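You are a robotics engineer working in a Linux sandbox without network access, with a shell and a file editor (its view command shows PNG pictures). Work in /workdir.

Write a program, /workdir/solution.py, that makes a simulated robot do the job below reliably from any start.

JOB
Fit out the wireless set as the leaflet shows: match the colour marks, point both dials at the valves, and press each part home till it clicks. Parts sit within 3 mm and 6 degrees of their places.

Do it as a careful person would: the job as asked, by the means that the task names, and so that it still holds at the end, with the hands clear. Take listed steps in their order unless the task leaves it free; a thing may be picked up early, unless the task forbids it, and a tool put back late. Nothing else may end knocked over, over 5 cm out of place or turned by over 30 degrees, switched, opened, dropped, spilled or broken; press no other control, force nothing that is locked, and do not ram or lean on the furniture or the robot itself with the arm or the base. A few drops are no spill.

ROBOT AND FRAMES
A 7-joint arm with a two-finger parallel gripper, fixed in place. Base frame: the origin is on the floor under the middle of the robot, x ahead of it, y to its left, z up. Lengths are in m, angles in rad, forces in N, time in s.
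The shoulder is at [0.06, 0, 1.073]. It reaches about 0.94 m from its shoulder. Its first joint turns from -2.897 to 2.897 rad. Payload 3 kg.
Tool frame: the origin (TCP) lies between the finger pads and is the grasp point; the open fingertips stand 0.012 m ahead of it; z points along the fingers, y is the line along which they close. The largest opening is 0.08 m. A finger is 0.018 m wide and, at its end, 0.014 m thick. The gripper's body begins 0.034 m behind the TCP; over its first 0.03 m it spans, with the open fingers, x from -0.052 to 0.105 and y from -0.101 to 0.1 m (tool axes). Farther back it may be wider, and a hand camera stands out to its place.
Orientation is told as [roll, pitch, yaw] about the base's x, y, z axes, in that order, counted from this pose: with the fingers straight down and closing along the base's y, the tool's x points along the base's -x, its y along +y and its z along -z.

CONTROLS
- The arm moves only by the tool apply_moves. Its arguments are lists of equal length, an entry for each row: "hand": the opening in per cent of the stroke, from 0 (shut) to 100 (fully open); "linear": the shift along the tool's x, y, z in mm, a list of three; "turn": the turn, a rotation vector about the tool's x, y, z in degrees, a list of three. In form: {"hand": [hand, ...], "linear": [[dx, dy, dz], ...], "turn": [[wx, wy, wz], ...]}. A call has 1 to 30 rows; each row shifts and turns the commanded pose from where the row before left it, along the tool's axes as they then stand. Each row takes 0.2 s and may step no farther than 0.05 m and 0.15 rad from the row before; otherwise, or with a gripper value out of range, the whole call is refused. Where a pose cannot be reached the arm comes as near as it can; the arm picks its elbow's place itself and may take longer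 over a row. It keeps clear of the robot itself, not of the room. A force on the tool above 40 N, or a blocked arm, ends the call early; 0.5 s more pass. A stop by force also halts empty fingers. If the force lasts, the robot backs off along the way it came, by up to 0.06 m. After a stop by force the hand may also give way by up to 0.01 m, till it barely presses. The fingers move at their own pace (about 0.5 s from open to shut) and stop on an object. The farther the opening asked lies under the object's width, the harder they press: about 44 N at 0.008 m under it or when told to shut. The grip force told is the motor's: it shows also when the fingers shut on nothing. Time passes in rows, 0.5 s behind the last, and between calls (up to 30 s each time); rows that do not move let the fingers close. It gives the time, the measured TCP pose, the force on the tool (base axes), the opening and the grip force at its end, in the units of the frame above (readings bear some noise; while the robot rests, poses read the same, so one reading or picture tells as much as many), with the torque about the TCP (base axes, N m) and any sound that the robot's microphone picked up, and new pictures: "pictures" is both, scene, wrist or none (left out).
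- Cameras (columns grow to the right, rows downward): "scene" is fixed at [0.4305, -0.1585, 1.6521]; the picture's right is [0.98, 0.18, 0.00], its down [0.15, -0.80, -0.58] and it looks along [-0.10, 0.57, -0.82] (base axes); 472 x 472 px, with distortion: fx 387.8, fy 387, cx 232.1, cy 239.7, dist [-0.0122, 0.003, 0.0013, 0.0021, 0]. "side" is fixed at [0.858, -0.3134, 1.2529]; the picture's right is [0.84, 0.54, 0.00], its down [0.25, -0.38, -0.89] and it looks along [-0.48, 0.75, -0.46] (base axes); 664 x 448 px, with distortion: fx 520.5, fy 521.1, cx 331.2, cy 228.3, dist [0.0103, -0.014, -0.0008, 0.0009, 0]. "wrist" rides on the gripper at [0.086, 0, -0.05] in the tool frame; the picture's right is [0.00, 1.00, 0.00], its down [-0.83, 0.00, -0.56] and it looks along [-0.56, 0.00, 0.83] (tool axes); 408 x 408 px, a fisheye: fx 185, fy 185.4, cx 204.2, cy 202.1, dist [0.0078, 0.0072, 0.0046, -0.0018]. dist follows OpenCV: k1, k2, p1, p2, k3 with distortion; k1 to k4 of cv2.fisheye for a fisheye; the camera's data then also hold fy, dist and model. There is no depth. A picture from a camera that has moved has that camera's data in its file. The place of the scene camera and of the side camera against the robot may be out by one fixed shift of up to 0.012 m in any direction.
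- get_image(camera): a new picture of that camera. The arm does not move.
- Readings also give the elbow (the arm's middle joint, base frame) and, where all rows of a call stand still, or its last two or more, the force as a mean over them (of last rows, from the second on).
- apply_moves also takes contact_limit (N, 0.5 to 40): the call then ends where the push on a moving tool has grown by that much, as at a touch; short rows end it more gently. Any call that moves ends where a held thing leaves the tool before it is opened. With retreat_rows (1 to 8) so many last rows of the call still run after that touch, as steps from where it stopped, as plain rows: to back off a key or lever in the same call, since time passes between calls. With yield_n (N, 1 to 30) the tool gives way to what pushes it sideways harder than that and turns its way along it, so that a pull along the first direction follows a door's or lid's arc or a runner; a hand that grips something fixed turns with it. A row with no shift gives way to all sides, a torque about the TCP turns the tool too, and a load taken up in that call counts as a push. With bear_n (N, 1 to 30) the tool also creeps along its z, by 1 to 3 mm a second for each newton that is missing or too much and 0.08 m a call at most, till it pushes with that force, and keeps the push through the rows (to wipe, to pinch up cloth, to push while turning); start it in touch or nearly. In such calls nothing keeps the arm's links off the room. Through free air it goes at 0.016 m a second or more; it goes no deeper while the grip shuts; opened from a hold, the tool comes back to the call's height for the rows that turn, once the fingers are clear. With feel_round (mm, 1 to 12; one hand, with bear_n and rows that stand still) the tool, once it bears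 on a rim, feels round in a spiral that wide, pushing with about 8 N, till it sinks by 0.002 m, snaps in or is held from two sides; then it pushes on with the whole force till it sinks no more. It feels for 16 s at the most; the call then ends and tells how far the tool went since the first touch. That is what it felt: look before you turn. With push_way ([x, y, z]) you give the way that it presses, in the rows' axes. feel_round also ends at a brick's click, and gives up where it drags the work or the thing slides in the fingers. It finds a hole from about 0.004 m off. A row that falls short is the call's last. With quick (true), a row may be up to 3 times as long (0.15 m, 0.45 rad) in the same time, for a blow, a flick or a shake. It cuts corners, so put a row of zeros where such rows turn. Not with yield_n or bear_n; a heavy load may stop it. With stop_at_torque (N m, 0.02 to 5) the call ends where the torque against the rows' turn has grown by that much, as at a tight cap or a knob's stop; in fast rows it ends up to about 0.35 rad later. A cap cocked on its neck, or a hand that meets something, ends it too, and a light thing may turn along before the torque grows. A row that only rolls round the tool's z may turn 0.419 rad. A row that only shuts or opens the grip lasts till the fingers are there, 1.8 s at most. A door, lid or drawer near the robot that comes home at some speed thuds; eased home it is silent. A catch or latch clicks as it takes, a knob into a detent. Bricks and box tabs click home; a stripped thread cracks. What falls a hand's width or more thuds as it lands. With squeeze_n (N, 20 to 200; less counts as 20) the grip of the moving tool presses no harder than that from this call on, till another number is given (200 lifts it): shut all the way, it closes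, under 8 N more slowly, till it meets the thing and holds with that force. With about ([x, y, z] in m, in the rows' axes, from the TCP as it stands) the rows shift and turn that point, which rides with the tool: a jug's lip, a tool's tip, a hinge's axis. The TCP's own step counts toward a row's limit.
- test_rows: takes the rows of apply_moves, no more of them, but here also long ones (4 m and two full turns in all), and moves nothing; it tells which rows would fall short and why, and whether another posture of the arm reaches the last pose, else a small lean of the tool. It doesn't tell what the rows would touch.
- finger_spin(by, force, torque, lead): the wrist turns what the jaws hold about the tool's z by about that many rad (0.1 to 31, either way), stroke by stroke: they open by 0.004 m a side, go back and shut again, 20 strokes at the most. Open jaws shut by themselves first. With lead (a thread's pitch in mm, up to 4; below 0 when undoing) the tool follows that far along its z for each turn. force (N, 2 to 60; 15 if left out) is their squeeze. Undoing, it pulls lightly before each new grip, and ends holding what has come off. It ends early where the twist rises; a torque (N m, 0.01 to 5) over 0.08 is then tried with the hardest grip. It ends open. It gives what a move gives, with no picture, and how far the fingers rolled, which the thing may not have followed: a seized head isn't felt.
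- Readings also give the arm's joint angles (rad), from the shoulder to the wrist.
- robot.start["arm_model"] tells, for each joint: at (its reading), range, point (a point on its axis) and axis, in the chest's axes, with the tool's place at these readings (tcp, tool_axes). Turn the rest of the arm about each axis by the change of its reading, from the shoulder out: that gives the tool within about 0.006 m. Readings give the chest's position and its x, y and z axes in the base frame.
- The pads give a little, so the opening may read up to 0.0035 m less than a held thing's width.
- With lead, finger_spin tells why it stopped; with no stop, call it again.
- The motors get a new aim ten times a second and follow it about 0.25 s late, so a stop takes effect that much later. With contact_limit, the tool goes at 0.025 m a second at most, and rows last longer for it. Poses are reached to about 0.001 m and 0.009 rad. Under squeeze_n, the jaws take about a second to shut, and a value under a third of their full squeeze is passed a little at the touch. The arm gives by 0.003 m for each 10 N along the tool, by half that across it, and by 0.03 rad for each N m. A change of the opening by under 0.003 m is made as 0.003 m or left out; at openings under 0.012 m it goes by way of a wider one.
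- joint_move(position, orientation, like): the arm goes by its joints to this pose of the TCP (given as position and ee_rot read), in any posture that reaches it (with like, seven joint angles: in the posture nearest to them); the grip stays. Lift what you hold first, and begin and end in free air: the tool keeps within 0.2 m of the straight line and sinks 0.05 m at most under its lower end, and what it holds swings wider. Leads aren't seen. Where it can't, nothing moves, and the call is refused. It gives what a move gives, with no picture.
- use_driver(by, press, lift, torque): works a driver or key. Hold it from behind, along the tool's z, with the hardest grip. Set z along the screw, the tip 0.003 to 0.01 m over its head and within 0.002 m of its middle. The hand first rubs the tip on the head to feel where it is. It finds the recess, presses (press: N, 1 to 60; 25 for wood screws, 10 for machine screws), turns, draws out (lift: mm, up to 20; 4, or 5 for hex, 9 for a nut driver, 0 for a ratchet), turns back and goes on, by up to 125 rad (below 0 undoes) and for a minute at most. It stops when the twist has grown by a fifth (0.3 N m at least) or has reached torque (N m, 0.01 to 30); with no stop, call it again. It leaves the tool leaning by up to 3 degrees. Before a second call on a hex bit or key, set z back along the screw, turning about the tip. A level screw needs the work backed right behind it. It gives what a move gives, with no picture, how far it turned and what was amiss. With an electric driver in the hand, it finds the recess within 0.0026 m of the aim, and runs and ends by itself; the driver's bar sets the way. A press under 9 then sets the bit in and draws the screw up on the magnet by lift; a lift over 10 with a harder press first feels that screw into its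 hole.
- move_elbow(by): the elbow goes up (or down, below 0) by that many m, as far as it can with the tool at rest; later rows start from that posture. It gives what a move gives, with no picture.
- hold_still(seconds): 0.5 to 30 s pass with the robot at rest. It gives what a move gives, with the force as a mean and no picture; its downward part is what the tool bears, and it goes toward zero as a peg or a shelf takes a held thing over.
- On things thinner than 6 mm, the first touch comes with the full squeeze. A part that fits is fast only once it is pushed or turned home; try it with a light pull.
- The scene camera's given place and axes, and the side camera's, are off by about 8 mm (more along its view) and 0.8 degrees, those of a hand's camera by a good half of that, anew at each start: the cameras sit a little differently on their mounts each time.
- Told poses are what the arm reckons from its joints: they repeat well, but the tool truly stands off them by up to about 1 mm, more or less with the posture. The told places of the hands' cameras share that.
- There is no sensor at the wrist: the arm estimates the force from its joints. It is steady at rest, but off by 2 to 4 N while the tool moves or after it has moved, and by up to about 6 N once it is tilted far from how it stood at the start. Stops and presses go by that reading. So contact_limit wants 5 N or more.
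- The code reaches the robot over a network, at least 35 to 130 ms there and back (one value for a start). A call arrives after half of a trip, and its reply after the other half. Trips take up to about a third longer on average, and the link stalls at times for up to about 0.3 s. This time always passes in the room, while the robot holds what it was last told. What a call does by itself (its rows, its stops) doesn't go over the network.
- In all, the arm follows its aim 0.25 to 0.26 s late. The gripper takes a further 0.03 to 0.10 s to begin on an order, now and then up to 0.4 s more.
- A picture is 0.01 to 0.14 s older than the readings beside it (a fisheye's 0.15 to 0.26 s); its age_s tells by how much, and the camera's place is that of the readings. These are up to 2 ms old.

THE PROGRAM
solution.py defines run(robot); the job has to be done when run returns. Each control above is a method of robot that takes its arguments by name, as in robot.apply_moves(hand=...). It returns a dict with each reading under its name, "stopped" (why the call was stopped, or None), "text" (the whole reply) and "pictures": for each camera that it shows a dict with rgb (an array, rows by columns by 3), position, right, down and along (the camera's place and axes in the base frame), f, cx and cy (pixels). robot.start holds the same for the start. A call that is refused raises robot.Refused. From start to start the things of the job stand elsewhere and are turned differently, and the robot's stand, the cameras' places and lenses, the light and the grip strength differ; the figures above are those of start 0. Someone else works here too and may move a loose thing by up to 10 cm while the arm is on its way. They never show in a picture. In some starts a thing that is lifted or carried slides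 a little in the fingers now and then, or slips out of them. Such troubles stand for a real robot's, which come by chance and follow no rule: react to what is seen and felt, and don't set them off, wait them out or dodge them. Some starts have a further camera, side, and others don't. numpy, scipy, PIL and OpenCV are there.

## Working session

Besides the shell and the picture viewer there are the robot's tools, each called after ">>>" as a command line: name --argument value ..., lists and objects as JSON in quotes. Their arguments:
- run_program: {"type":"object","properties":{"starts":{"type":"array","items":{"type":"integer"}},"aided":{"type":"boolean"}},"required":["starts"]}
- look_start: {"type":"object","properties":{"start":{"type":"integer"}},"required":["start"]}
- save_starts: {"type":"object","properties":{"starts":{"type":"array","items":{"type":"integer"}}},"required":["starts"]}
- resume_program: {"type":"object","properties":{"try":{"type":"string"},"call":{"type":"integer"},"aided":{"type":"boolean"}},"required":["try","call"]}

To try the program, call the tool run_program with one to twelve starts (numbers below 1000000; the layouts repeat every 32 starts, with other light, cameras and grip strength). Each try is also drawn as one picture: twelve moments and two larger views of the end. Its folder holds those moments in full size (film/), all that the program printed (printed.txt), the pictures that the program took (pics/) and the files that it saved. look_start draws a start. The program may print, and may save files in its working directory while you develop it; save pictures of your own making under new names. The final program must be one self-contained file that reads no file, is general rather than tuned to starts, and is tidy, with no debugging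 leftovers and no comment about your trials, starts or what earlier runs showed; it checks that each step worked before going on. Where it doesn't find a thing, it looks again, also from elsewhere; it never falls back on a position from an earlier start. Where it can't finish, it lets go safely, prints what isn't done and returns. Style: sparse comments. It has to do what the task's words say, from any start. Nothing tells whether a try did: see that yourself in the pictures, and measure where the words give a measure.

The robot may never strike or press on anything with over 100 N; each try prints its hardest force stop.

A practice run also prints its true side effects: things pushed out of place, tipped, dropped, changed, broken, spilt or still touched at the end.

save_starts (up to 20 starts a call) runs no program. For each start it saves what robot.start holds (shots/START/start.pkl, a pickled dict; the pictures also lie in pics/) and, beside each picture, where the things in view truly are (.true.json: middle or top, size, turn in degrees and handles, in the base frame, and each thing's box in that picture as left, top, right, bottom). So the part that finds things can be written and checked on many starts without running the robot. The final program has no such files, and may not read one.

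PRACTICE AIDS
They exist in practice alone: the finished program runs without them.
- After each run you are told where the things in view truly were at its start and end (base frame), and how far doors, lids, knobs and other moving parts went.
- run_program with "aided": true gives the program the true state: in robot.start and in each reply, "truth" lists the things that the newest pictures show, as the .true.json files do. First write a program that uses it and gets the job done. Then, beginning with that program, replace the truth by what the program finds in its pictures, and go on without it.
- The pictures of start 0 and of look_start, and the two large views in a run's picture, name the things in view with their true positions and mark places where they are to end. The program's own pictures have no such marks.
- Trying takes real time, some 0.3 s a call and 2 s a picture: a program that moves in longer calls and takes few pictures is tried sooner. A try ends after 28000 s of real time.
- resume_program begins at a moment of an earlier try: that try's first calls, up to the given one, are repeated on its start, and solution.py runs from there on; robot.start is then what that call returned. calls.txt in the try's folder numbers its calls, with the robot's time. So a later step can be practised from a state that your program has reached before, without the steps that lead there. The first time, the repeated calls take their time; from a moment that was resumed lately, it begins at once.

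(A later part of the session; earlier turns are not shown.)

```bash
cd /workdir; cat src/h_bench.py src/i_job.py
```

```text
class Part:
    def __init__(self, kind, pose, merit=1.0):
        self.kind, self.pose, self.shape = kind, levelled(kind, pose), SHAPES[kind]
        self.merit, self.moves, self.inspected = merit, 0, False

    @property
    def middle(self):
        return self.pose(KINDS[self.kind].middle)


class Bench:
    """What is known of the table, and which move comes next."""

    def __init__(self, kinematics, chassis):
        self.kinematics, self.chassis = kinematics, chassis
        self.terrain, self.loose, self.fitted, self.failures = Terrain(chassis), [], [], []

    def fixed(self, more=()):
        return [(SET, self.chassis), (PLINTH, self.chassis)] + [
            (SHAPES[kind], self.chassis @ seat) for kind, seat in [*self.fitted, *more]]

    def things(self, *without):
        return self.fixed() + [(part.shape, part.pose) for part in self.loose if part not in without]

    def room(self, *without):
        return Room(self.terrain, self.things(*without), self.kinematics, self.failures)

    def order(self, step):
        """The seats of a step from the end that leaves the hand the most room."""
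        def cost(places):
            total = 0.0
            for i, (kind, seat) in enumerate(places):
                room = Room(self.terrain, self.fixed(places[:i]), self.kinematics)
                placings = room.placings(kind, self.chassis @ seat)
                total += min(usable(kind, placings, rest, 1).cost.min(initial=50) for rest in table_rests(kind))
            return total

        return min((step, step[::-1]), key=cost)

    def plan(self, kind, seat):
        """The next move towards filling a seat, and the part that it moves."""
        parts, seat = [part for part in self.loose if part.kind == kind], self.chassis @ seat
        placings = self.room(*parts).placings(kind, seat)
        if not parts or not len(placings.cost):
            return NO_MOVE, None
        least, options = placings.cost.min() + (kind in PLUGS), []

        def offer(part, move, extra):
            options.append((move._replace(cost=move.cost + extra), part))

        def best():
            return min(options, key=lambda option: option[0].cost)

        rooms = {part: self.room(part) for part in parts}
        for part, room in rooms.items():
            offer(part, plan_fitting(room, kind, part.pose, seat, placings), -least)
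        for part, room in rooms.items():
            if best()[0].cost < 5:
                break
            grasps = pinches(kind, part.pose)
            lifts = varied(room, grasps, part.pose, 12)
            offer(part, plan_staging(room, kind, part.pose, lifts, placings), 2 + 2 * part.moves - least)
            now = lifts.cost.min(initial=np.inf)
            if now > 4:
                rest = min(options[-1][0].cost - now, 8) if now < np.inf else 4
                offer(part, plan_drag(room, kind, part.pose, grasps), rest + 1.5)
            if now > 6 and best()[0].cost > 10:
                for other, move in self.clearings(part, grasps):
                    offer(other, move, rest + 2 + 3 * other.moves)
        return best()

    def clearings(self, part, grasps):
        """Moves that take a neighbour out of the way of lifting a part."""
        def lifting(*without):
            return varied(self.room(part, *without), grasps, part.pose, 1).cost.min(initial=40)

        near = [other for other in self.loose
                if other is not part and np.linalg.norm(other.middle - part.middle) < 0.17]
        if not near or lifting(*near) > lifting() - 2:
            return
        for other in near:
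            rest = [third for third in near if third is not other]
            left = min(lifting(other), lifting(*near) + 4 if lifting(*rest) > lifting(*near) + 2 else 30)
            room = self.room(other)
            lifts = varied(room, pinches(other.kind, other.pose), other.pose, 8)
            move = plan_staging(room, other.kind, other.pose, lifts)
            yield other, move._replace(cost=move.cost + left)


# ---------------------------------------------------------------- the job

# Where the hand's camera looks from: its place over the set in mm, the tool's yaw and tilt.
ROUND_THE_SET = ((0, -150, 270, 0, 0), (60, -90, 230, 80, 20), (-60, -90, 230, -80, 20),
                 (0, -70, 230, -170, 10), (0, -220, 190, 0, -25), (0, -70, 260, 0, 30))
OVER_THE_TABLE = ((0, -150, 270, 0, 0), (-250, -60, 290, 20, 5), (-330, -190, 280, 30, 0),
                  (-330, -340, 270, 30, 0), (-110, -350, 250, 0, 0), (0, -220, 200, 0, -25),
                  (110, -350, 250, 0, 0), (330, -340, 270, -30, 0), (330, -190, 280, -20, 0),
                  (270, -60, 280, -10, 5))
FROM_ELSEWHERE = ((480, -270, 280, -30, 0), (200, -220, 240, 0, 0), (190, -20, 270, 0, 20),
                  (0, 0, 270, 0, 25), (-190, -20, 270, 0, 20), (-200, -220, 240, 0, 0),
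                  (-480, -300, 300, 30, 0))
# How far above its seat a part meets the rim of its socket.
ENTRY = {kind: 12 * MM if kind in PLUGS else 8.3 * MM if kind in VALVES else 9.5 * MM for kind in KINDS}
OFFSETS = [radius * MM * np.array([np.cos(a), np.sin(a), 0]) for radius, count in ((0, 1), (2, 6), (3.8, 12))
           for a in np.arange(count) * 2 * np.pi / count]


def lifted(tool, by):
    """The tool drawn back upwards, square to the line along which its fingers close."""
    return tool.shifted(by * unit(EZ - tool.R[:, 1] * tool.R[2, 1]))


def matched(kind, pose, like):
    """Of the poses that look the same, the one nearest to another."""
    if kind == "knob" or kind in VALVES:
        return Pose(pose.p, turn_onto(like.R[:, 2], pose.R[:, 2]) @ like.R)
    return max(pose @ symmetries(kind), key=lambda twin: (twin.R * like.R).sum())


class Job:
    def __init__(self, robot):
        self.robot, self.arm = robot, Arm(robot)
        self.kinematics = self.arm.kinematics
        self.bench, self.colour, self.held, self.phantoms = None, None, None, []

    # ------------------------------------------------------------ getting about

    def tour(self, frame, stops):
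        """Pictures from high above the table."""
        views = []
        for *place, yaw, tilt in stops:
            R = frame.R @ lean(90 + yaw, tilt)
            tool = Pose(frame(np.array(place) * MM) - R @ Arm.CAMERA, R)
            inwards = unit((self.kinematics.shoulder - tool.p) * [1, 1, 0])
            tools = tool.shifted(np.arange(0, 0.3, 0.02)[:, None] * inwards)
            q, room = self.kinematics.solve(tools)
            for i in np.flatnonzero(room > 0.1)[:1]:
                self.arm.swing(tools[i], q[i])
                self.arm.follow(rest=1)
                views.append(self.arm.look())
        return views

    def travel(self, goal):
        """Up, across and down to a pose, clear of all that is known."""
        arm, room = self.arm, self.bench.room()
        points = np.vstack([BODY[::3], finger_points(arm.width)[::2]])
        if self.held:
            points = np.vstack([points, self.held.pose(self.held.shape.skin(7)[0])])
        ends, routes = stack([arm.aim, goal]), []
        low = ends(points)[..., 2].min(1) - self.bench.chassis.p[2]
        outwards = (ends.p - self.kinematics.shoulder) * [1, 1, 0]
        for radius, height in product((1, 0.62, 0.5), (0.06, 0.11, 0.16, 0.21)):
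            high = ends.shifted(np.maximum(height - low, 0)[:, None] * EZ)
            inner = high.shifted(np.minimum(radius / np.linalg.norm(outwards, axis=1) - 1, 0)[:, None] * outwards)
            way = stack([high[0], inner[0], inner[1], high[1]])
            seeds = [arm.joints] * 2 + [self.kinematics.solve(goal[None])[0][0]] * 2
            q, slack = self.kinematics.solve(way, seeds)
            if slack[1:].min() > 0.01:
                routes.append((room.passes(q, points), way, q))
                if routes[-1][0] == len(room.MARGINS):
                    break
        kept, way, q = max(routes, key=lambda route: route[0], default=(0, None, None))
        note("travel", kept, len(routes)) #dev
        if kept < 2:
            self.bench.failures.append(goal)
            raise Trouble("no clear way")
        if way.p[0, 2] > arm.aim.p[2] + MM:
            self.check(arm.follow(way[0]))
        for i in (1, 2, 3):
            if i == 2 or np.linalg.norm(way.p[i] - way.p[i - 1]) > MM:
                arm.swing(way[i], q[i])
        self.check(arm.follow(goal, step=0.02, rest=1))

    def check(self, stopped):
        if stopped:
            raise Trouble(stopped)

    def rise(self):
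        """Straight up till the hand is above everything on the table."""
        tool = self.arm.aim
        low = tool(np.vstack([BODY, FINGERS]))[:, 2].min() - self.bench.chassis.p[2]
        if low < 0.16:
            self.arm.follow(lifted(tool, 0.02), lifted(tool, 0.02).shifted(max(0.14 - low, 0) * EZ))

    # ------------------------------------------------------------ looking

    def locate(self):
        """Finds the set, and with it how the hand's camera sits."""
        for attempt, table in enumerate((0.74, 0.74, 0.71, 0.77)):
            pictures = self.robot.start["pictures"]
            if attempt:
                pictures = {name: self.robot.get_image(camera=name)["pictures"][name] for name in pictures}
            views = [View(picture) for name, picture in pictures.items() if name == "scene" or attempt]
            near, _ = max((find_set(view, table, find_set(view, table)[0]) for view in views),
                          key=lambda found: found[1])
            chassis = calibrate(self.tour(near, ROUND_THE_SET), near)
            if chassis:
                self.bench = Bench(self.kinematics, chassis)
                return
        raise Trouble("the set was not found")

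    def relocate(self, view):
        """Takes the set's pose anew from a picture of it from above."""
        chassis = self.bench.chassis
        pose, share = refine(SET, chassis, [view], FLAT, (4, 3, 2, 1.5))
        if share < 0.45:
            pose, share = refine(SET, find_set(view, chassis.p[2])[0], [view], FLAT, (12, 8, 5, 3, 2, 1.5))
        note("relocate", share, (pose.p - chassis.p) / MM, rotvec(pose.R @ chassis.R.T) / DEG) #dev
        if share > 0.45 and np.abs(pose(0.1 * np.eye(3)) - chassis(0.1 * np.eye(3))).max() > 1.2 * MM:
            self.bench.chassis = pose

    def read(self, view, carve=False):
        terrain = self.bench.terrain
        colour = read_colours(view, terrain.frame, self.colour)
        self.colour = colour if self.colour is None else self.colour
        if carve:
            terrain.carve(view, self.bench.chassis)
        return view

    def survey(self):
        """Maps the table afresh and finds all parts that are not fitted yet."""
        bench, views = self.bench, []
        self.arm.grip(0.08)
        self.travel(Pose(bench.chassis((0, -0.24, 0.32)), bench.chassis.R @ lean(90))) if bench.loose else None
        bench.terrain = terrain = Terrain(bench.terrain.frame)
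        wanted = Counter(kind for step in STEPS for kind, _ in step) - Counter(kind for kind, _ in bench.fitted)
        for stops in OVER_THE_TABLE, FROM_ELSEWHERE:
            new = self.tour(terrain.frame, stops)
            if not views:
                self.relocate(new[0])
            views += [self.read(view, carve=True) for view in new]
            terrain.outline()
            terrain.clear(PLINTH, bench.chassis, 6 * MM)
            search, where = Search(views, terrain, bench.fixed()), terrain.exposed()
            bench.loose = []
            for kind in (kind for kind in KINDS if wanted[kind]):
                doubted = [place for other, place in self.phantoms if other == kind]
                bench.loose += [Part(kind, pose, merit)
                                for merit, pose in search.find(kind, wanted[kind], where, doubted)]
            if sum(part.merit > 0.45 for part in bench.loose) == wanted.total():
                break
        for part in bench.loose:
            terrain.clear(part.shape, part.pose, 0.012)
        dev_survey(self, views) #dev

    def search(self, views, part):
        near = [(shape, pose) for shape, pose in self.bench.things(part)
                if np.linalg.norm(pose(shape.skin(12)[0]) - part.middle, axis=1).min() < 0.1]
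        return Search(views, self.bench.terrain, near)

    def inspect(self, part):
        """Looks closely at a part from two sides, and around it if it is not there."""
        bench, views = self.bench, []
        self.arm.grip(0.08)
        side, yaw, tilt = combinations(range(7), range(0, 360, 30), (-20, 0, 20, 35))
        R, at = lean(yaw, tilt), side * np.pi / 3
        sights = unit(np.c_[np.cos(at), np.sin(at), 0 * at] * 0.6 * (side[:, None] > 0) + EZ)
        tools = Pose(part.middle + 0.175 * sights - R @ Arm.CAMERA, R)
        seen = -np.einsum("ni,nij->nj", sights, R)
        costs = bench.room().costs(tools.shifted(-0.015 * EZ), 0.08, {0: 0})[0] + 0.7 * (side > 0)
        costs[(seen @ [-0.56, 0, 0.83] < 0.78) | (seen[:, 0] < -0.6)] = np.inf
        for _ in range(2):
            i = (costs - np.einsum("nij,ij->n", R, self.arm.aim.R) / 4).argmin()
            if np.isfinite(costs[i]):
                self.travel(tools[i])
                views.append(self.read(self.arm.look(), carve=True))
                costs += 10 * np.maximum(sights @ sights[i] - 0.8, 0) ** 0.5
        search = self.search(views, part)
        merit, pose = search.examine(part.kind, part.middle)
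        if merit < 0.55 and views:
            around = np.linalg.norm(bench.terrain.places - bench.terrain.frame.inv()(part.middle)[:2], axis=2) < 0.13
            merit, pose = max([(merit, pose), *search.find(part.kind, 1, around & bench.terrain.table)],
                              key=lambda found: found[0])
        dev_seen("inspect", self, part, merit, pose, views) #dev
        if merit < 0.45:
            self.phantoms += [(part.kind, part.middle)] * (part.merit < 0.55)
            bench.loose.remove(part)
            raise Trouble(f"lost sight of a {part.kind}")
        part.pose, part.merit, part.inspected = levelled(part.kind, pose), merit, True
        bench.terrain.clear(part.shape, part.pose, 0.008)

    def recheck(self, part):
        """The part's pose as seen from just above it, if it still lies about where it did."""
        kind, view = part.kind, self.read(self.arm.look())
        search = self.search([view], part)
        height = part.middle[2] - self.bench.chassis.p[2]
        flat = [rest for rest in KINDS[kind].rests if rest.height
                and abs(rest.height - height) < 2.5 * MM and abs(rest.R[2, 2] - part.pose.R[2, 2]) < 0.06]
        if flat:
            merit, pose = search.examine(kind, part.middle, flat[:1])
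        else:
            merit, pose = search.rate(kind, part.pose, stiffness((3, 3, 0.7), 1.5), [0])
        dev_seen("recheck", self, part, merit, pose, [view]) #dev
        if merit < min(0.5, 0.8 * part.merit):
            return None
        return matched(kind, pose, part.pose)

    # ------------------------------------------------------------ handling

    def approach(self, part, move):
        """Hovers over a part; returns the move as corrected by a last look, if it still holds."""
        self.arm.grip(move.opening)
        self.travel(lifted(move.start, 0.02).shifted(0.02 * EZ))
        pose = self.recheck(part)
        if pose is None:
            self.bench.failures += [move.start] * part.inspected
            return self.inspect(part)
        change, part.pose = pose @ part.pose.inv(), pose
        start = change @ move.start
        before, now = self.bench.room(part).costs(stack([move.start, start]), move.opening, {0: 0})[0]
        if np.linalg.norm(start.p - move.start.p) > 0.012 or np.trace(change.R) < 2.93 or now > before + 3:
            part.pose = levelled(part.kind, pose)
            return None
        if not move.width:
            move = move._replace(end=start.shifted(move.end.p - move.start.p))
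        self.check(self.arm.follow(lifted(start, 0.022)))
        return move._replace(start=start)

    def drag(self, part, move):
        arm = self.arm
        arm.follow(move.start.shifted(-0.006 * EZ), contact_limit=6)
        sunk = np.clip(arm.pose.p[2] - move.start.p[2], -4 * MM, 4 * MM) - 3 * MM
        arm.follow(move.start.shifted(sunk * EZ), step=0.002)
        note("drag", sunk / MM, arm.force) #dev
        arm.follow(move.end.shifted(sunk * EZ), step=0.005, rest=1, contact_limit=16)
        note("dragged", (arm.pose.p - move.end.p) / MM, arm.force) #dev
        part.pose = part.pose.shifted((arm.pose.p - move.start.p) * [1, 1, 0])
        arm.follow(arm.aim.shifted(0.03 * EZ))

    def pick(self, part, move):
        """Takes a part and lifts it; returns whether it is in the hand."""
        arm = self.arm
        arm.settle(move.start, contact_limit=8)
        error = move.start.inv()(arm.pose.p)
        if np.linalg.norm(error) < 2.5 * MM:
            arm.grip(0)
            note("gripped", arm.width / MM, move.width / MM, error / MM, arm.force) #dev
        if arm.opening or not -6 * MM < arm.width - move.width < 2.5 * MM:
            note("missed", error / MM, arm.force) #dev
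            self.bench.failures.append(move.start)
            arm.grip(move.opening)
            arm.follow(lifted(move.start, 0.025))
            return False
        self.bench.loose.remove(part)
        self.held, part.pose = part, (move.start.inv() @ part.pose).shifted(-error * [1, 0, 1])
        dev_held("closed", self) #dev
        self.check(arm.follow(lifted(arm.aim, 0.03), step=0.01))
        return True

    def let_go(self, opening):
        arm, part = self.arm, self.held
        pose, self.held = arm.pose @ part.pose, None
        arm.grip(opening)
        arm.follow(lifted(arm.aim, 0.025), step=0.01)
        return pose

    def put_down(self, move):
        arm, part = self.arm, self.held
        self.travel(move.end.shifted(0.03 * EZ))
        arm.follow(move.end, contact_limit=6, rest=1)
        note("put", (arm.pose.p - move.end.p) / MM, arm.force) #dev
        self.let_go(move.release)
        part.pose = move.goal
        self.bench.loose.append(part)

    def put_aside(self):
        """Lays what the hand holds on an open spot."""
        part, here = self.held, self.arm.pose
        grasp = Grasps(part.pose.inv()[None], np.array([self.arm.width + 2 * MM]), np.zeros(1))
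        move = plan_staging(self.bench.room(), part.kind, here @ part.pose, grasp)
        if np.isinf(move.cost):
            spot = next(self.bench.room().open_spots(1))
            R = self.bench.chassis.R @ lean(90)
            points = np.vstack([FINGERS, part.pose(part.shape.skin(3)[0])])
            end = Pose(spot - (points @ R[2]).min() * EZ, R)
            move = Move(0, 0, None, 0, end, 0.08, end @ part.pose, False)
        self.put_down(move)

    def align(self, move):
        """From a picture over the seat: the tool's pose with the held part home."""
        arm, part, bench = self.arm, self.held, self.bench
        view = arm.look()
        pose, share = fit_held(part.kind, arm.pose @ part.pose, view)
        others = bench.fixed()[2:] + [(part.shape, pose)]
        near, seen = refine(SET, bench.chassis, [view], stiffness((0.5, 0.5, 0.2), (0.02, 0.02, 0.2)),
                            (4, 3, 2, 1.5), others, bench.chassis.inv()(move.goal.p))
        dev_align(self, view, pose, share, near, seen, move) #dev
        if share < 0.3 or seen < 0.3:
            raise Trouble("the part or the set is not where it should be")
        part.pose = arm.pose.inv() @ pose
        seat = matched(part.kind, near @ bench.chassis.inv() @ move.goal, pose)
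        goal = seat @ part.pose.inv()
        if np.isinf(bench.room().costs(goal[None], move.release, {0: 0})[0][0]):
            goal = Pose(seat.p - move.end.R @ part.pose.p, move.end.R)
            if np.trace((goal @ part.pose).R.T @ seat.R) < 1 + 2 * np.cos(5 * DEG):
                raise Trouble("the part has slipped")
        return goal

    def insert(self, move):
        """Feels the held part into its socket and presses it; returns whether it clicked."""
        arm, kind = self.arm, self.held.kind
        entry = ENTRY[kind]
        self.travel(move.end.shifted((entry + 0.012) * EZ))
        goal = self.align(move)
        arm.clicked = False
        for offset in OFFSETS:
            offset = self.bench.chassis.R @ offset
            self.check(arm.settle(goal.shifted(offset + (entry + 3 * MM) * EZ), step=0.004))
            arm.follow(arm.aim.shifted(-8.5 * MM * EZ), step=0.002, rest=1)
            height = arm.pose.p[2] - goal.p[2]
            note("try", offset / MM, (height - entry) / MM, arm.force) #dev
            if arm.clicked or height < entry - 2.8 * MM:
                break
            arm.follow(arm.aim.shifted(8.5 * MM * EZ), step=0.004)
        else:
            raise Trouble("the socket was not found")
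        arm.press(27, goal.p[2] - 2.5 * MM)
        self.let_go(move.release)
        return arm.clicked

    def press_home(self, kind, seat):
        """Presses on top of a part with shut fingertips; returns whether it clicked."""
        arm = self.arm
        top = seat.p + EZ * SHAPES[kind].skin(1.5)[0][:, 2].max()
        hands, awkward = fingertips(top[None], 0 if kind in VALVES else 0.009)
        room = Room(self.bench.terrain, self.bench.things(), self.kinematics)
        costs = room.costs(hands.shifted(5 * MM * EZ), 0, {0: 0})[0] + 6 * awkward
        hand = hands[costs.argmin()]
        arm.follow(arm.aim.shifted(0.03 * EZ))
        arm.grip(0)
        self.travel(hand.shifted(0.025 * EZ))
        arm.settle(hand.shifted(0.014 * EZ))
        arm.clicked = False
        arm.follow(arm.aim.shifted(-0.017 * EZ), contact_limit=7)
        arm.press(36, hand.p[2] - 3 * MM)
        note("pressed", arm.clicked, (arm.pose.p - hand.p) / MM) #dev
        arm.follow(arm.aim.shifted(0.03 * EZ))
        return arm.clicked

    # ------------------------------------------------------------ the steps

    def advance(self, kind, seat):
        """Makes one move towards filling a seat; returns whether it is filled."""
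        bench = self.bench
        move, part = bench.plan(kind, seat)
        dev_plan(self, kind, seat, move, part) #dev
        unsure = [other for other in bench.loose if not other.inspected and (
            other is part and (other.merit < 0.6 or move.cost > 7) or other.kind == kind and np.isinf(move.cost))]
        if unsure:
            return self.inspect(unsure[0])
        if np.isinf(move.cost):
            raise Trouble(f"no way to get at a {kind}")
        move = self.approach(part, move)
        if not move:
            return False
        part.moves, part.inspected = part.moves + 1, False
        if not move.width:
            self.drag(part, move)
        elif not self.pick(part, move):
            self.inspect(part)
        elif not move.seated:
            self.put_down(move)
        else:
            clicked = self.insert(move)
            bench.fitted.append((kind, seat))
            if not (clicked or self.press_home(kind, bench.chassis @ seat)):
                self.unclicked.append((kind, seat))
            return True
        return False

    def recover(self):
        """Frees the hand and takes stock again."""
        self.rise()
        if self.held and self.arm.width > 0.008:
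            self.put_aside()
        self.held = None
        self.survey()

    def fill(self, kind, seat):
        troubles = 0
        for _ in range(20):
            try:
                if troubles and self.upset:
                    self.recover()
                self.upset = False
                if self.advance(kind, seat):
                    return
            except (Trouble, self.robot.Refused) as trouble:
                note("TROUBLE", trouble) #dev
                troubles, self.upset = troubles + 1, True
                if troubles > 4:
                    return

    def work(self):
        self.unclicked = []
        self.locate()
        self.survey()
        dev_stop(self) #dev
        for step in STEPS:
            for kind, seat in self.bench.order(step):
                self.fill(kind, seat)


def fit_held(kind, pose, view):
    """The pose of the part in the fingers, with the share of its edges that agree."""
    pivot = pose.inv()(view.tool.p)
    turns = (2 if kind in COILS else 0.7, 2, 2 if kind in COILS or kind == "dial" else 0.7)
    prior = stiffness((0.6, 0.2, 0.6), turns, view.tool.R)
    return refine(SHAPES[kind], pose, [view], prior, (5, 3, 2, 1.5), pivot=pivot)


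def run(robot):
    dev_begin(robot) #dev
    job = Job(robot)
    job.work()
    job.rise()
    note("DONE", len(job.bench.fitted), "unclicked", job.unclicked) #dev
```

```bash
cd /workdir; ls runs | tail -3; ls runs/017_start4 | wc -l; grep -v "travel\|press \|  >>" runs/017_start4/log.txt | cut -c1-210 | head -150
```

```text
015_start4
016_start4
017_start4
320
  48  198 relocate 0.82 [-0.2 -0.  -0. ] [ 0. -0.  0.]
  48  231 survey 10 gre(355,95)81 yel(229,-210)71 red(267,25)78 dia(-69,-292)97 dia(-34,-188)96 blu(-218,-48)57 ora(-344,-8)48 sil(-298,-279)75 sil(-281,-28)60 sil(-271,-107)58 kno(-132,-190)92 kno(279,-221)91 
  48  234 PLAN fit knob [-132. -190.   12.] -> [-50. -67.] c0.1 (az88 ln0 cam-0) (az-129 ln0 cam+0)
  52  313 recheck knob 0.84 moved [-0.7 -0.3 -0. ] 0.0 ERR [-1.  -0.9 -0.1] tilt 0/0
  55  325 gripped 20.1 24.0 [ 0.   0.3 -0.2] [ 1.2 -0.5  0.7]
  56  327 closed 0.1 d [0.1 0.  0.4] [ 0.  -0.4 -0. ] model ERR [-1.1 -0.3  0.5] tilt 0/0
  61  376 align knob 0.32 d [ 0.8 -0.   1.2] [-0.   0.1  0. ] set 0.74 [ 0.3 -0.1 -0.2] model ERR [1.1 0.1 1.1] tilt 0/0 fit ERR [ 0.4  0.1 -0.1] tilt 0/0
  65  400 try [0. 0. 0.] -5.74 [ 0.3 -0.7 -0.2]
  79  477 PLAN fit knob [ 367. -240.   12.] -> [  0. -67.] c0.2 (az101 ln10 cam+10) (az45 ln10 cam+10)
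  84  492 recheck knob 0.92 moved [0.8 0.2 0. ] 0.0 ERR [ 0.1 -0.4 -0.1] tilt 0/0
  89  510 gripped 20.1 24.0 [ 0.4  1.  -0.4] [-0.2  0.1 -0.7]
  90  512 closed 0.55 d [ 0.1 -0.  -0. ] [0.1 0.5 0. ] model ERR [-0.2  0.7 -0.8] tilt 0/1
  95  548 align knob 0.72 d [ 0.2 -0.1 -0.1] [0.1 1.  0. ] set 0.78 [-0.1  0.   0. ] model ERR [ 0.4 -0.5 -0.3] tilt 0/1 fit ERR [ 0.4 -0.5 -0.2] tilt 1/1
  99  570 try [0. 0. 0.] -6.06 [ 1.1  0.5 -0.5]
 110  627 PLAN fit knob [ 279. -221.   12.] -> [ 50. -67.] c2.5 (az-47 ln20 cam+20) (az45 ln20 cam+20)
 114  641 recheck knob 0.77 moved [-0.3 -0.   0. ] 0.0 ERR [-0.7 -0.1 -0.1] tilt 0/0
 117  652 gripped 20.1 24.0 [ 0.1 -0.4 -0. ] [0.7 0.4 1.8]
 118  654 closed 0.41 d [ 0.3 -0.1  0.4] [0.  0.3 0. ] model ERR [-0.8 -1.  -0.5] tilt 0/1
 123  687 align knob 0.81 d [ 0.5 -0.1  0.4] [0.1 0.7 0. ] set 0.81 [ 0.1 -0.1 -0.4] model ERR [-0.  -0.4 -0.1] tilt 0/1 fit ERR [-0.4 -0.1 -0.3] tilt 1/1
 125  700 try [0. 0. 0.] -5.6 [2.2 0.1 0.4]
 136  760 PLAN fit dial [ -34. -188.   12.] -> [-118.  -67.] c0.2 (az84 ln0 cam+0) (az-129 ln0 cam+0)
 141  777 recheck dial 0.87 moved [-0. -0.  0.] 0.45 ERR [-1.  -0.8 -0.1] tilt 0/0
 144  792 gripped 30.9 32.0 [-0.1  0.2 -0. ] [ 1.6 -0.1  0.3]
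 145  795 closed 0.7 d [-0.   0.  -0.3] [ 0.   0.5 -0.3] model ERR [-1.  -0.6 -0.1] tilt 0/0
 150  825 align dial 0.32 d [-0.2 -0.2 -0.1] [ 0.3 -0.6  0.2] set 0.72 [-0.5  0.1 -0.1] model ERR [-0.9  0.2 -0.2] tilt 0/0 fit ERR [-0.9  0.  -0.1] tilt 1/0
 154  846 try [0. 0. 0.] -5.79 [ 1.7  0.6 -0.2]
 165  896 PLAN fit dial [ -69. -292.   12.] -> [118. -67.] c0.3 (az84 ln15 cam+15) (az-150 ln15 cam+15)
 170  912 recheck dial 0.96 moved [-0.8  0.1  0. ] 0.22 ERR [-1.7 -0.  -0.1] tilt 0/0
 175  927 gripped 30.9 32.0 [ 0.2 -0.5 -0.5] [-1.1  0.5 -0.3]
 176  928 closed 0.92 d [-0.7 -0.  -0.7] [0.2 0.5 0.6] model ERR [-1.8 -0.5 -0.2] tilt 0/0
 181  958 align dial 0.59 d [-1.2  0.2 -1. ] [ 0.  -0.3 -1. ] set 0.76 [ 0.2  0.7 -0.4] model ERR [ 0.7 -1.6 -0.2] tilt 0/0 fit ERR [-0.1 -0.5  0.4] tilt 0/0
 185  977 try [0. 0. 0.] -5.3 [ 0.2  0.1 -1.7]
 195 1026 PLAN fit detector [  83. -227.    8.] -> [38.  5.] c0.3 (az-12 ln49 cam+49) (az-0 ln41 cam-41)
 200 1044 recheck detector 0.63 moved [-0.1  1.2  0. ] 0.25 ERR [-0.9  0.1  0.2] tilt 90/89
 205 1059 gripped 33.7 34.0 [-0.9 -0.3 -0.3] [1.3 0.9 1.2]
 206 1061 closed 0.47 d [-0.9 -0.3  0.5] [ 0.3 -1.5  0.1] model ERR [-0.1  0.1  0.1] tilt 90/89
 211 1103 align detector 0.61 d [-1.  -0.1 -0.5] [ 0.  -1.5  0.1] set 0.56 [ 0.5  1.5 -0.1] model ERR [ 0.  -0.6 -1.2] tilt 0/1 fit ERR [ 0.2 -0.4 -0.1] tilt 1/1
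 214 1119 try [0. 0. 0.] -4.74 [ 2.8 -0.5  1.8]
 224 1164 PLAN fit link [  52. -316.    8.] -> [84.  5.] c0.2 (az-156 ln45 cam+45) (az-0 ln45 cam-45)
 229 1180 recheck link 0.72 moved [ 0.4 -0.  -0. ] 179.91 ERR [-0.2  0.3 -0.1] tilt 90/90
 229 1181 PLAN fit link [  52. -315.    8.] -> [84.  5.] c0.2 (az24 ln45 cam+45) (az-0 ln45 cam-45)
 233 1193 recheck link 0.88 moved [-1.   0.5  0. ] 0.79 ERR [-1.2  0.7 -0.1] tilt 90/90
 238 1208 gripped 33.3 34.0 [-0.3 -0.6 -0.2] [0.3 0.  1.7]
 239 1210 closed 0.68 d [-1.  -0.2  0.2] [ 0.2 -1.5 -0. ] model ERR [-0.6  0.5 -0.1] tilt 90/90
 244 1241 align link 0.25 d [-0.1 -0.3 -0.1] [ 0.5  0.4 -0.2] set 0.49 [ 0.6 -0.   0.3] model ERR [-0.2  0.7 -1.6] tilt 0/0 fit ERR [ 0.1  0.7 -1.5] tilt 1/0
 244 1241 TROUBLE the part or the set is not where it should be
 248 1281 put [-0.2 -0.   0.2] [1.3 0.5 0.9]
 284 1376 relocate 0.78 [ 0.1 -0.1 -0. ] [-0.  -0.  -0.1]
 284 1411 survey 10 gre(355,95)80 yel(229,-210)74 red(267,25)74 blu(-218,-48)56 ora(-344,-8)46 sil(-297,-279)74 sil(-281,-28)59 sil(-271,-107)59 lin(-179,-299)80 lin(305,-298)75
 284 1412 PLAN fit link [-179. -299.    8.] -> [84.  5.] c0.2 (az-90 ln45 cam+45) (az-0 ln45 cam-45)
 288 1462 recheck link NONE
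 296 1477 inspect link 0.86 moved [ 0.1  0.4 -0. ] 0.22 ERR [-0.8  0.2 -0.1] tilt 90/90
 296 1478 PLAN fit link [-180. -299.    8.] -> [84.  5.] c0.2 (az-90 ln45 cam+45) (az-0 ln45 cam-45)
 301 1489 recheck link NONE
 309 1509 inspect link 0.83 moved [ 0.1 -0.1  0. ] 0.28 ERR [-0.7  0.  -0.1] tilt 90/90
 309 1509 PLAN fit link [ 305. -298.    8.] -> [84.  5.] c0.3 (az-66 ln45 cam+45) (az-0 ln45 cam-45)
 314 1524 recheck link 0.81 moved [ 0.3  0.8 -0. ] 0.01 ERR [-0.3  0.1 -0.1] tilt 90/90
 317 1532 gripped 33.3 34.0 [-0.1 -0.1 -0.1] [0.1 1.4 0. ]
 318 1533 closed 0.55 d [-0.6 -0.3  0.5] [ 0.2 -1.  -0. ] model ERR [-0.4 -0.8 -0.1] tilt 90/90
 323 1565 align link 0.26 d [ 0.6 -0.4  0. ] [ 0.5  0.9 -0.3] set 0.58 [0.4 1.1 0.2] model ERR [-0.1 -0.6  0. ] tilt 0/0 fit ERR [ 0.3 -0.9 -0.4] tilt 1/0
 323 1565 TROUBLE the part or the set is not where it should be
 327 1594 put [0.2 0.3 0.2] [-0.1  0.8 -0.5]
 363 1659 relocate 0.77 [-0.  -0.2  0. ] [ 0. -0. -0.]
 363 1697 survey 10 gre(356,95)81 yel(229,-210)73 red(267,25)76 blu(-218,-48)57 ora(-344,-8)47 sil(-298,-279)75 sil(-281,-28)59 sil(-271,-107)55 lin(-17,-197)83 lin(-180,-299)83
 363 1697 PLAN fit link [ -17. -197.    8.] -> [84.  5.] c0.2 (az-121 ln45 cam+45) (az-0 ln45 cam-45)
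 367 1754 recheck link NONE
 375 1768 inspect link 0.85 moved [ 0.1 -0.1  0. ] 0.93 ERR [-0.5 -0.2 -0.1] tilt 90/90
 375 1769 PLAN fit link [ -17. -197.    8.] -> [84.  5.] c0.2 (az-120 ln45 cam+45) (az-0 ln45 cam-45)
 380 1779 recheck link NONE
 388 1795 inspect link 0.84 moved [-0.1 -0.1 -0. ] 0.11 ERR [-0.5 -0.3 -0.1] tilt 90/90
 388 1796 PLAN fit link [-180. -299.    8.] -> [84.  5.] c3.2 (az-91 ln45 cam+45) (az-0 ln45 cam-45)
 393 1807 recheck link 0.77 moved [0.1 0.1 0. ] 0.44 ERR [-0.8  0.1 -0.1] tilt 90/90
 398 1817 gripped 33.3 34.0 [ 0.4 -0.2 -0.2] [ 0.9  0.6 -0.9]
 399 1818 closed 0.78 d [-0.5 -0.2  0.3] [ 0.2 -0.5 -0.1] model ERR [-0.8  0.3 -0.1] tilt 90/90
 404 1842 align link 0.32 d [ 0.4 -0.2 -0.3] [ 0.4  1.  -0.1] set 0.52 [0.2 0.6 0.4] model ERR [-0.1 -0.4 -0.1] tilt 0/0 fit ERR [ 0.1 -0.8 -0.2] tilt 1/0
 406 1851 try [0. 0. 0.] -4.91 [3.4 0.9 3.2]
 418 1893 PLAN fit link [ -17. -197.    8.] -> [128.   5.] c3.2 (az-120 ln45 cam+45) (az-0 ln45 cam-45)
 423 1908 recheck link NONE
 431 1924 inspect link 0.85 moved [-0.1  0.2  0. ] 0.03 ERR [-0.6 -0.  -0.1] tilt 90/90
 431 1926 PLAN stage link [ -17. -198.    8.] -> [-104. -241.] c3.1 (az60 ln10 cam+10) (az75 ln10 cam+10)
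 436 1943 recheck link 0.6 moved [-0.2  0.1 -0. ] 179.93 ERR [-11.2   6.2  -0.1] tilt 90/90
 436 1944 PLAN stage link [ -17. -198.    8.] -> [-105. -240.] c3.1 (az60 ln10 cam+10) (az180 ln10 cam+10)
 440 1952 recheck link 0.67 moved [-0.  -0.2  0. ] 0.12 ERR [-11.3   5.9  -0.1] tilt 90/90
 445 1961 gripped 33.3 34.0 [ 0.3 -0.2  0.5] [-1.2  1.4  0.9]
 446 1963 closed 0.27 d [-0.3  0.   0.8] [-0.1 -0.5  0. ] model ERR [-10.1   5.4   0.1] tilt 90/90
 451 1985 put [0.2 0.  0. ] [-0.1 -0.7  1.2]
 453 1989 PLAN fit link [-105. -240.    8.] -> [128.   5.] c0.2 (az180 ln45 cam+45) (az-0 ln45 cam-45)
 457 1997 recheck link 0.86 moved [-0.6 -0.2  0.1] 179.99 ERR [-0.7 -0.6 -0.1] tilt 90/90
 457 1997 PLAN fit link [-105. -241.    8.] -> [128.   5.] c0.2 (az0 ln45 cam+45) (az-0 ln45 cam-45)
 461 2009 recheck link 0.82 moved [-0.2  0.5  0. ] 0.56 ERR [-1.  -0.1 -0.1] tilt 90/90
 466 2018 gripped 33.3 34.0 [-0.3  0.7  0.2] [0.5 3.1 1.1]
 467 2020 closed 0.75 d [-0.5 -0.1  0.5] [ 0.1 -1.   0. ] model ERR [-0.2 -0.2 -0.2] tilt 90/90
 472 2055 align link 0.32 d [ 0.7 -0.1 -0.4] [ 0.1  1.7 -0. ] set 0.57 [ 0.2  0.2 -0.2] model ERR [ 0.4  0.4 -0.2] tilt 0/0 fit ERR [ 0.5 -0.2 -0.4] tilt 2/0
 476 2068 try [0. 0. 0.] -4.11 [ 2.2 -0.3  3.6]
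 491 2124 PLAN fit red [267.  25.   8.] -> [-122.    5.] c1.3 (az-4 ln30 cam-30) (az0 ln60 cam+60)
 496 2136 recheck red 0.65 moved [1.3 2.9 0.1] 0.03 ERR [-0.4  2.2 -0.1] tilt 90/90
 499 2143 gripped 41.1 42.0 [-0.2  0.2 -0.1] [1.3 1.7 1.6]
 500 2144 closed 0.5 d [0.2 0.1 0. ] [-0.2  0.5  0.1] model ERR [-0.6  2.2 -0.1] tilt 90/90
 503 2152 TROUBLE it found no way there; nothing moved
 506 2167 put [-0.1 -0.4  0.4] [ 0.1 -0.3  2.3]
 542 2246 relocate 0.73 [-0.1 -0.1 -0. ] [0.  0.  0.1]
 542 2280 survey 10 gre(356,95)80 yel(229,-210)72 red(-177,-285)80 blu(-218,-48)57 ora(-344,-8)49 sil(-298,-279)75 sil(-281,-28)60 sil(-271,-107)57
 542 2281 PLAN fit red [-177. -285.    8.] -> [-122.    5.] c0.2 (az74 ln30 cam-30) (az0 ln60 cam+60)
 546 2331 recheck red 0.74 moved [-2.6  1.   0. ] 0.12 ERR [-2.5  0.3 -0.1] tilt 90/90
 551 2345 gripped 41.1 42.0 [-0.4 -0.1 -0.2] [ 0.6 -0.2  1.4]
 552 2347 closed 0.75 d [ 1.1 -0.  -0.1] [-0.   1.6  0.1] model ERR [-2.5  0.3 -0.2] tilt 90/90
 557 2381 align red 0.15 d [-0.1  0.2 -0. ] [-0.6 -0.   0.2] set 0.86 [-0.4  0.6 -0. ] model ERR [ 0.1 -0.2 -3. ] tilt 0/0 fit ERR [ 0.2 -0.3 -3.1] tilt 0/0
 557 2381 TROUBLE the part or the set is not where it should be
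 561 2416 put [ 0.1 -0.1 -0. ] [1.1 0.3 2.3]
 597 2503 relocate 0.71 [-0.3 -0.2 -0. ] [ 0.  -0.  -0.1]
 618 2648 survey 17 gre(356,95)77 yel(229,-210)70 red(-177,-285)78 blu(130,-452)65 ora(-344,-8)59 sil(-298,-279)79 sil(-272,-107)59 sil(-281,-28)59
 618 2649 PLAN fit red [-177. -285.    8.] -> [-122.    5.] c0.2 (az75 ln30 cam-30) (az0 ln60 cam+60)
 622 2719 recheck red 0.71 moved [-2.5  0.9  0.1] 0.05 ERR [-2.6  1.2 -0.1] tilt 90/90
 625 2728 gripped 41.1 42.0 [-0.1 -0.1  0.1] [-2.1 -1.2 -0.1]
 626 2729 closed 0.83 d [ 0.6 -0.  -0.3] [-0.1  1.   0.1] model ERR [-2.3  0.3  0.1] tilt 90/90
 631 2762 align red 0.13 d [ 0.1 -0.1 -0. ] [0.  0.2 0.1] set 0.87 [-0.4  1.  -0. ] model ERR [-0.5 -0.3 -2.4] tilt 0/1 fit ERR [-0.5 -0.3 -2.3] tilt 0/1
 631 2762 TROUBLE the part or the set is not where it should be
 635 2808 put [-0.1 -0.1  0.4] [ 1.4 -0.1  3.8]
 671 2896 relocate 0.72 [ 0.2 -0.2  0. ] [-0.  -0.  -0.1]
 671 2926 survey 10 gre(356,95)81 yel(229,-210)70 red(-177,-285)78 blu(-218,-48)55 ora(-344,-8)46 sil(-297,-279)74 sil(-281,-28)61 sil(-272,-107)60
 671 2927 PLAN fit red [-177. -285.    8.] -> [-122.    5.] c0.2 (az76 ln30 cam-30) (az0 ln60 cam+60)
 675 2976 recheck red 0.69 moved [-2.8  1.   0. ] 0.44 ERR [-3.4  1.1 -0.1] tilt 90/90
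 678 2987 gripped 41.1 42.0 [-0.1  0.2  0.1] [-1.5 -0.6  2.1]
 679 2989 closed 0.72 d [ 1.2 -0.   0. ] [-0.2  1.7  0.2] model ERR [-3.5  0.9 -0.1] tilt 90/90
 684 3029 align red 0.23 d [0.3 0.4 0.1] [-1.3  0.6  0.5] set 0.88 [-0.4  0.7 -0. ] model ERR [ 0.2 -0.5 -3.6] tilt 0/0 fit ERR [ 0.5 -0.5 -3.4] tilt 1/0
 684 3029 TROUBLE the part or the set is not where it should be
 688 3072 put [-0.3  0.1  0.2] [ 0.8 -0.4  1.9]
 724 3151 relocate 0.71 [ 0.1 -0.3  0. ] [ 0. -0.  0.]
 724 3180 survey 10 gre(356,95)79 yel(229,-210)73 red(-178,-284)78 blu(-218,-48)57 ora(-344,-8)47 sil(-297,-279)74 sil(-271,-107)59 sil(-281,-28)57
 724 3181 PLAN fit red [-178. -284.    8.] -> [-122.    5.] c0.3 (az76 ln30 cam-30) (az0 ln60 cam+60)
 728 3248 recheck red 0.67 moved [-2.2  0.4  0. ] 0.43 ERR [-2.2  0.6 -0.1] tilt 90/90
 731 3256 gripped 41.1 42.0 [-0.2 -0.  -0.2] [-0.5  0.6  0.6]
 732 3257 closed 0.83 d [ 0.9 -0.  -0.1] [-0.   1.4  0.1] model ERR [-2.1  0.6 -0.1] tilt 90/90
 737 3293 align red 0.2 d [0.4 0.2 0.1] [-0.4  0.8  0.1] set 0.88 [-0.2  0.8 -0.1] model ERR [-0.4 -0.1 -2.8] tilt 0/0 fit ERR [-0.3 -0.1 -2.5] tilt 1/0
 737 3293 TROUBLE the part or the set is not where it should be
 737 3295 PLAN stage yellow [ 229. -210.    8.] -> [-180. -287.] c5.9 (az82 ln20 cam+20) (az180 ln20 cam+20)
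 742 3313 recheck yellow 0.69 moved [ 0.3 -0.3 -0. ] 0.01 ERR [-1.1 -0.4 -0.1] tilt 90/90
 747 3328 gripped 56.8 57.95 [ 0.2  0.4 -0.1] [-0.6  0.1  0.7]
 748 3329 closed 0.58 d [-0.1 -0.4  0.1] [ 1.3 -0.2  1. ] model ERR [-0.5 -0.1 -0. ] tilt 90/90
 753 3352 put [ 0.3 -0.1  0.5] [ 1.6 -2.5  2.5]
 755 3355 PLAN fit yellow [-180. -287.    8.] -> [-68.   5.] c1.6 (az90 ln35 cam-35) (az0 ln55 cam+55)
 760 3368 recheck yellow 0.77 moved [-6.3  1.3  0.1] 14.73 ERR [-0.7  2.7 -0.1] tilt 90/90
 763 3376 gripped 43.9 46.0 [-0.1 -0.   0.2] [ 0.1 -1.7  3.1]
 764 3377 closed 0.75 d [0.1 0.  0.1] [-0.1  1.1  0. ] model ERR [-0.8  3.7 -0.1] tilt 90/90
 769 3406 align yellow 0.37 d [0.8 0.1 0.5] [-0.2  1.2  0.2] set 0.71 [-0.5  0.6 -0.1] model ERR [-3.6 -0.1 -0.6] tilt 0/16 fit ERR [-3.5  0.3 -0.3] tilt 1/16
 771 3416 try [0. 0. 0.] 0.55 [-3.3  0.5 14.1]
 774 3429 try [-0. -2.  0.] 0.45 [-2.4  0.2 15.5]
 778 3444 try [ 1.7 -1.   0. ] 0.55 [-3.3  1.  14.1]
 783 3462 try [1.7 1.  0. ] 0.45 [-3.2 -0.8 14.7]
 788 3478 try [ 0.  2. -0.] 0.75 [-0.7  0.1 15.2]
```

```bash
cd /workdir; cat dev.py mont.py sv.py t15.py t22.py; sed -n 52,60p src/e_find.py
```

```text
import glob,json,sys,pickle,time
def load(names=None):
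    g=sys._getframe(1).f_globals
    for f in sorted(glob.glob('/workdir/src/*.py')):
        if names is None or f.split('/')[-1][0] in names: exec(compile(open(f).read(),f,'exec'),g)
    g['np'].set_printoptions(precision=4,suppress=True,linewidth=150)
import numpy as np, cv2
from mont import mont
def picture(f):
    d=json.load(open(f.replace('.png','.json'))); d['rgb']=cv2.imread(f)[...,::-1].copy(); return d
def draw(view,sets,scale=3,pad=12,box=None):
    """sets: list of (pixels, colour)"""
    P=np.vstack([s[0] for s in sets]+[np.zeros((0,2))])
    if box is None:
        if not len(P): P=np.array([[204,204.]])
        lo=np.maximum(P.min(0)-pad,0).astype(int);hi=np.minimum(P.max(0)+pad,view.rgb.shape[1::-1]).astype(int)
    else: lo,hi=np.array(box[:2]),np.array(box[2:])
    im=cv2.resize(view.rgb[lo[1]:hi[1],lo[0]:hi[0],::-1],None,fx=scale,fy=scale,interpolation=cv2.INTER_CUBIC)
    for px,c in sets:
        for u in ((px-lo+.5)*scale-.5).round().astype(int): cv2.circle(im,(int(u[0]),int(u[1])),1 if scale>3 else 0,c,-1)
    return im
import sys,cv2,numpy as np
def mont(files,out,cols=3,scale=1.0,crop=None):
    ims=[]
    for f in files:
        a=cv2.imread(f) if isinstance(f,str) else f
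        if crop: a=a[crop[1]:crop[3],crop[0]:crop[2]]
        a=cv2.resize(a,None,fx=scale,fy=scale,interpolation=cv2.INTER_CUBIC)
        if isinstance(f,str): cv2.putText(a,f.split('/')[-1][:3],(2,12),0,0.45,(0,255,255),1)
        ims.append(a)
    h=max(a.shape[0] for a in ims);w=max(a.shape[1] for a in ims)
    cols=min(cols,len(ims)); W=np.zeros((h*((len(ims)+cols-1)//cols),w*cols,3),np.uint8)
    for i,a in enumerate(ims): W[i//cols*h:i//cols*h+a.shape[0],i%cols*w:i%cols*w+a.shape[1]]=a
    cv2.imwrite(out,W)
if __name__=='__main__':
    import glob
    d=glob.glob('runs/'+sys.argv[1]+'*')[0]; sc=float(sys.argv[2]); cols=int(sys.argv[3]); crop=None; fs=[]
    for a in sys.argv[4:]:
        if ',' in a: crop=[int(x) for x in a.split(',')]
        else: fs+=sorted(glob.glob(f'{d}/pics/{a}*.png'))
    mont(fs,'v/a.png',cols,sc,crop)
from dev import *
load('abcdefgh')
from tr import truth
import os
STARTS=[2, 3, 4, 10, 11, 19, 22, 24, 25, 26, 28, 31]
def survey(s,cal=True):
    p,R,out,_=pickle.load(open(f'/workdir/runs/015_start{s}/survey.pkl','rb')); m=Pose(); S=Pose(p,R)
    if cal:
        c=pickle.load(open(f'/workdir/v/cal{s}.pkl','rb')); m=Pose(*c[:2]); S=Pose(*c[2:])
    return S,[View(d,m,Pose(a,b),w) for d,a,b,w in out]
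KIND={'silver valve':'silver','blue valve':'blue','orange valve':'orange','red coil':'red','yellow coil':'yellow','green coil':'green','crystal detector':'detector','white link plug':'link','tuning dial':'dial','small cream knob':'knob'}
MID=dict(link=6,detector=9,red=21,yellow=23,green=25,knob=10,dial=12,silver=43.5,blue=43.5,orange=43.5)
def lying(c,yaw,mid,tilt=90):
    z=-np.array([np.cos(yaw*DEG)*np.sin(tilt*DEG),np.sin(yaw*DEG)*np.sin(tilt*DEG),-np.cos(tilt*DEG)]); y=unit(np.cross(z,EZ)); R=np.c_[np.cross(y,z),y,z]
    return Pose(np.array(c)-z*mid*MM,R)
def simple(t):
    k=KIND[t['name']]; c=np.array(t['centre'])
    if t['tilt']<2 and k in('knob','dial','silver','blue','orange'): return k,Pose(c-EZ*MID[k]*MM,rot(EZ*t['yaw']*DEG))
    if abs(t['tilt']-90)<2 and c[2]<0.7495: return k,lying(c,t['yaw'],MID[k])
    return k,None
def render(v,things):
    """material image"""
    out=np.full(v.rgb.shape[:2],-1); dep=np.full(v.rgb.shape[:2],np.inf); who=out.copy()
    for i,(sh,P) in enumerate(things):
        pts=P(sh.skin(8)[0])
        if not v.sees(pts).any(): continue
        px=v.project(pts); lo=np.clip(px.min(0)-6,0,407).astype(int); hi=np.clip(px.max(0)+6,0,407).astype(int)
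        g=np.dstack(np.meshgrid(np.arange(lo[0],hi[0]+1),np.arange(lo[1],hi[1]+1))).reshape(-1,2); r=v.rays(g.astype(float))
        d,m=sh.cast(P.inv()(v.pose.p),r@P.R); ok=(d<dep[g[:,1],g[:,0]])&v.sees(v.pose.p+r*np.minimum(d,1)[:,None]); g=g[ok]
        dep[g[:,1],g[:,0]]=d[ok]; out[g[:,1],g[:,0]]=m[ok]; who[g[:,1],g[:,0]]=i
    return out,who
if __name__=='__main__':
    for s in STARTS:
        S,V=survey(s,False); t=time.time(); P=calibrate(V[:6],S); m=V[0].mount
        pickle.dump((m.p,m.R,P.p,P.R),open(f'v/cal{s}.pkl','wb'))
        print(s,round(time.time()-t,1),P.p,(rotvec(P.R)/DEG).round(2),'mount',(m.p/MM).round(1),(rotvec(m.R)/DEG).round(2),'single',np.abs([(refine(SET,P,[v],FLAT,(2,1.5))[0].p-P.p)/MM for v in V]).max(1).round(1))
from sv import *
def world(s):
    S,V=survey(s); res,H,B,Tb=pickle.load(open(f'v/found{s}.pkl','rb')); G=Terrain(S); G.height,G.boards,G.table=H,B,Tb
    K=Kinematics(pickle.load(open(f'shots/{s}/start.pkl','rb'))); return S,G,K,[(k,Pose(p,R)) for k,p,R in res]
def canon(k,P):
    if k in VALVES and abs(P.R[2,2])<.95:
        z=P.R[:,2]; y=unit(np.cross(EZ,z)); return Pose(P.p,np.c_[np.cross(y,z),y,z])
    return P
def desc(S,t): 
    if t is None: return '-'
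    R=S.R.T@t.R; return '(az%4.0f ln%3.0f cam%+3.0f)'%(np.arctan2(-R[1,2],-R[0,2])/DEG,np.arccos(-R[2,2])/DEG,np.arcsin(R[2,0])/DEG)
if __name__=='__main__':
  for s in [int(a) for a in sys.argv[1:]] or STARTS:
    S,G,K,loose=world(s); done=[(SET,S),(PLINTH,S)]; t0=time.time(); print('start',s,'shoulder',(S.inv()(K.shoulder)/MM).round())
    for step in STEPS:
        for k,seat in step:
            opts=[]
            for part in [p for p in loose if p[0]==k][:1]:
                R=Room(G,done+[(SHAPES[a],b) for a,b in loose if b is not part[1]],K)
                opts.append((*R.transfer(k,canon(*part),S@seat),part,R))
            c,g,pick,place,part,R=min(opts,key=lambda o:o[0]); loose.remove(part); done.append((SHAPES[k],S@seat))
            if c>4: print('  ',k,seat.p[0],(S.inv()(part[1].p)/MM).round(),'cost %.1f'%c,'pick %.1f'%pick[0],desc(S,pick[1]),'place %.1f'%place[0],desc(S,place[1]),'| any pick %.1f place %.1f'%(min(h[0] for h in R.holds(k,canon(*part))),min(h[0] for h in R.holds(k,S@seat,gaps=(.01,)))))
    print('  t',round(time.time()-t0))
from t15 import *
for s in [int(a) for a in sys.argv[1:]] or STARTS:
    S,G,K,loose=world(s); B=Bench(K,S); B.terrain=G; B.loose=[Part(*a) for a in loose]; t0=time.time(); n=0
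    out=[f'start {s} shoulder {(S.inv()(K.shoulder)/MM).round()[:2]}']
    for step in STEPS:
        for k,seat in B.order(step):
            for i in range(6):
                m,part=B.plan(k,seat); n+=1
                if np.isinf(m.cost):
                    out.append(f'   FAIL {k} {seat.p[0]} {[(S.inv()(p.middle)/MM).round() for p in B.loose if p.kind==k]} place {B.room().placings(k,S@seat).cost.min(initial=99):.1f}'); B.loose.remove([p for p in B.loose if p.kind==k][0]); break
                what='fit' if m.seated else 'drag' if m.opening==0 else 'stage' if part.kind==k else 'park'
                pc=B.room(part).costs(m.end[None],m.release,{0:0})[0][0]; sc=B.room(part).costs(m.start[None],m.opening,{0:0})[0][0]
                if what in("drag","park") or max(pc,sc)>4: out.append(f'   {what} {part.kind} {(S.inv()(part.middle)/MM).round()[:2]}->{(S.inv()(m.goal(KINDS[part.kind].middle))/MM).round()[:2]} c{m.cost:.1f} pick {sc:.1f}{desc(S,m.start)} place {pc:.1f}{desc(S,m.end)}')
                if m.seated: B.loose.remove(part); break
                part.pose=levelled(part.kind,m.goal); part.moves+=1
            B.fitted.append((k,seat))
    print('\n'.join(out),'\n   moves',n,'t',round(time.time()-t0),flush=True)
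    view.colour = colour * np.float32([1, 2, 2])
    plain = view.evidence[:2].max(0) > 0
    view.bare = ndimage.binary_dilation(bare, iterations=12, mask=plain | bare)
    return base


def paint(view, shape, pose):
    """The pixels that a shape covers, with its depth and material there."""
    size = np.array(view.rgb.shape[1::-1])
```

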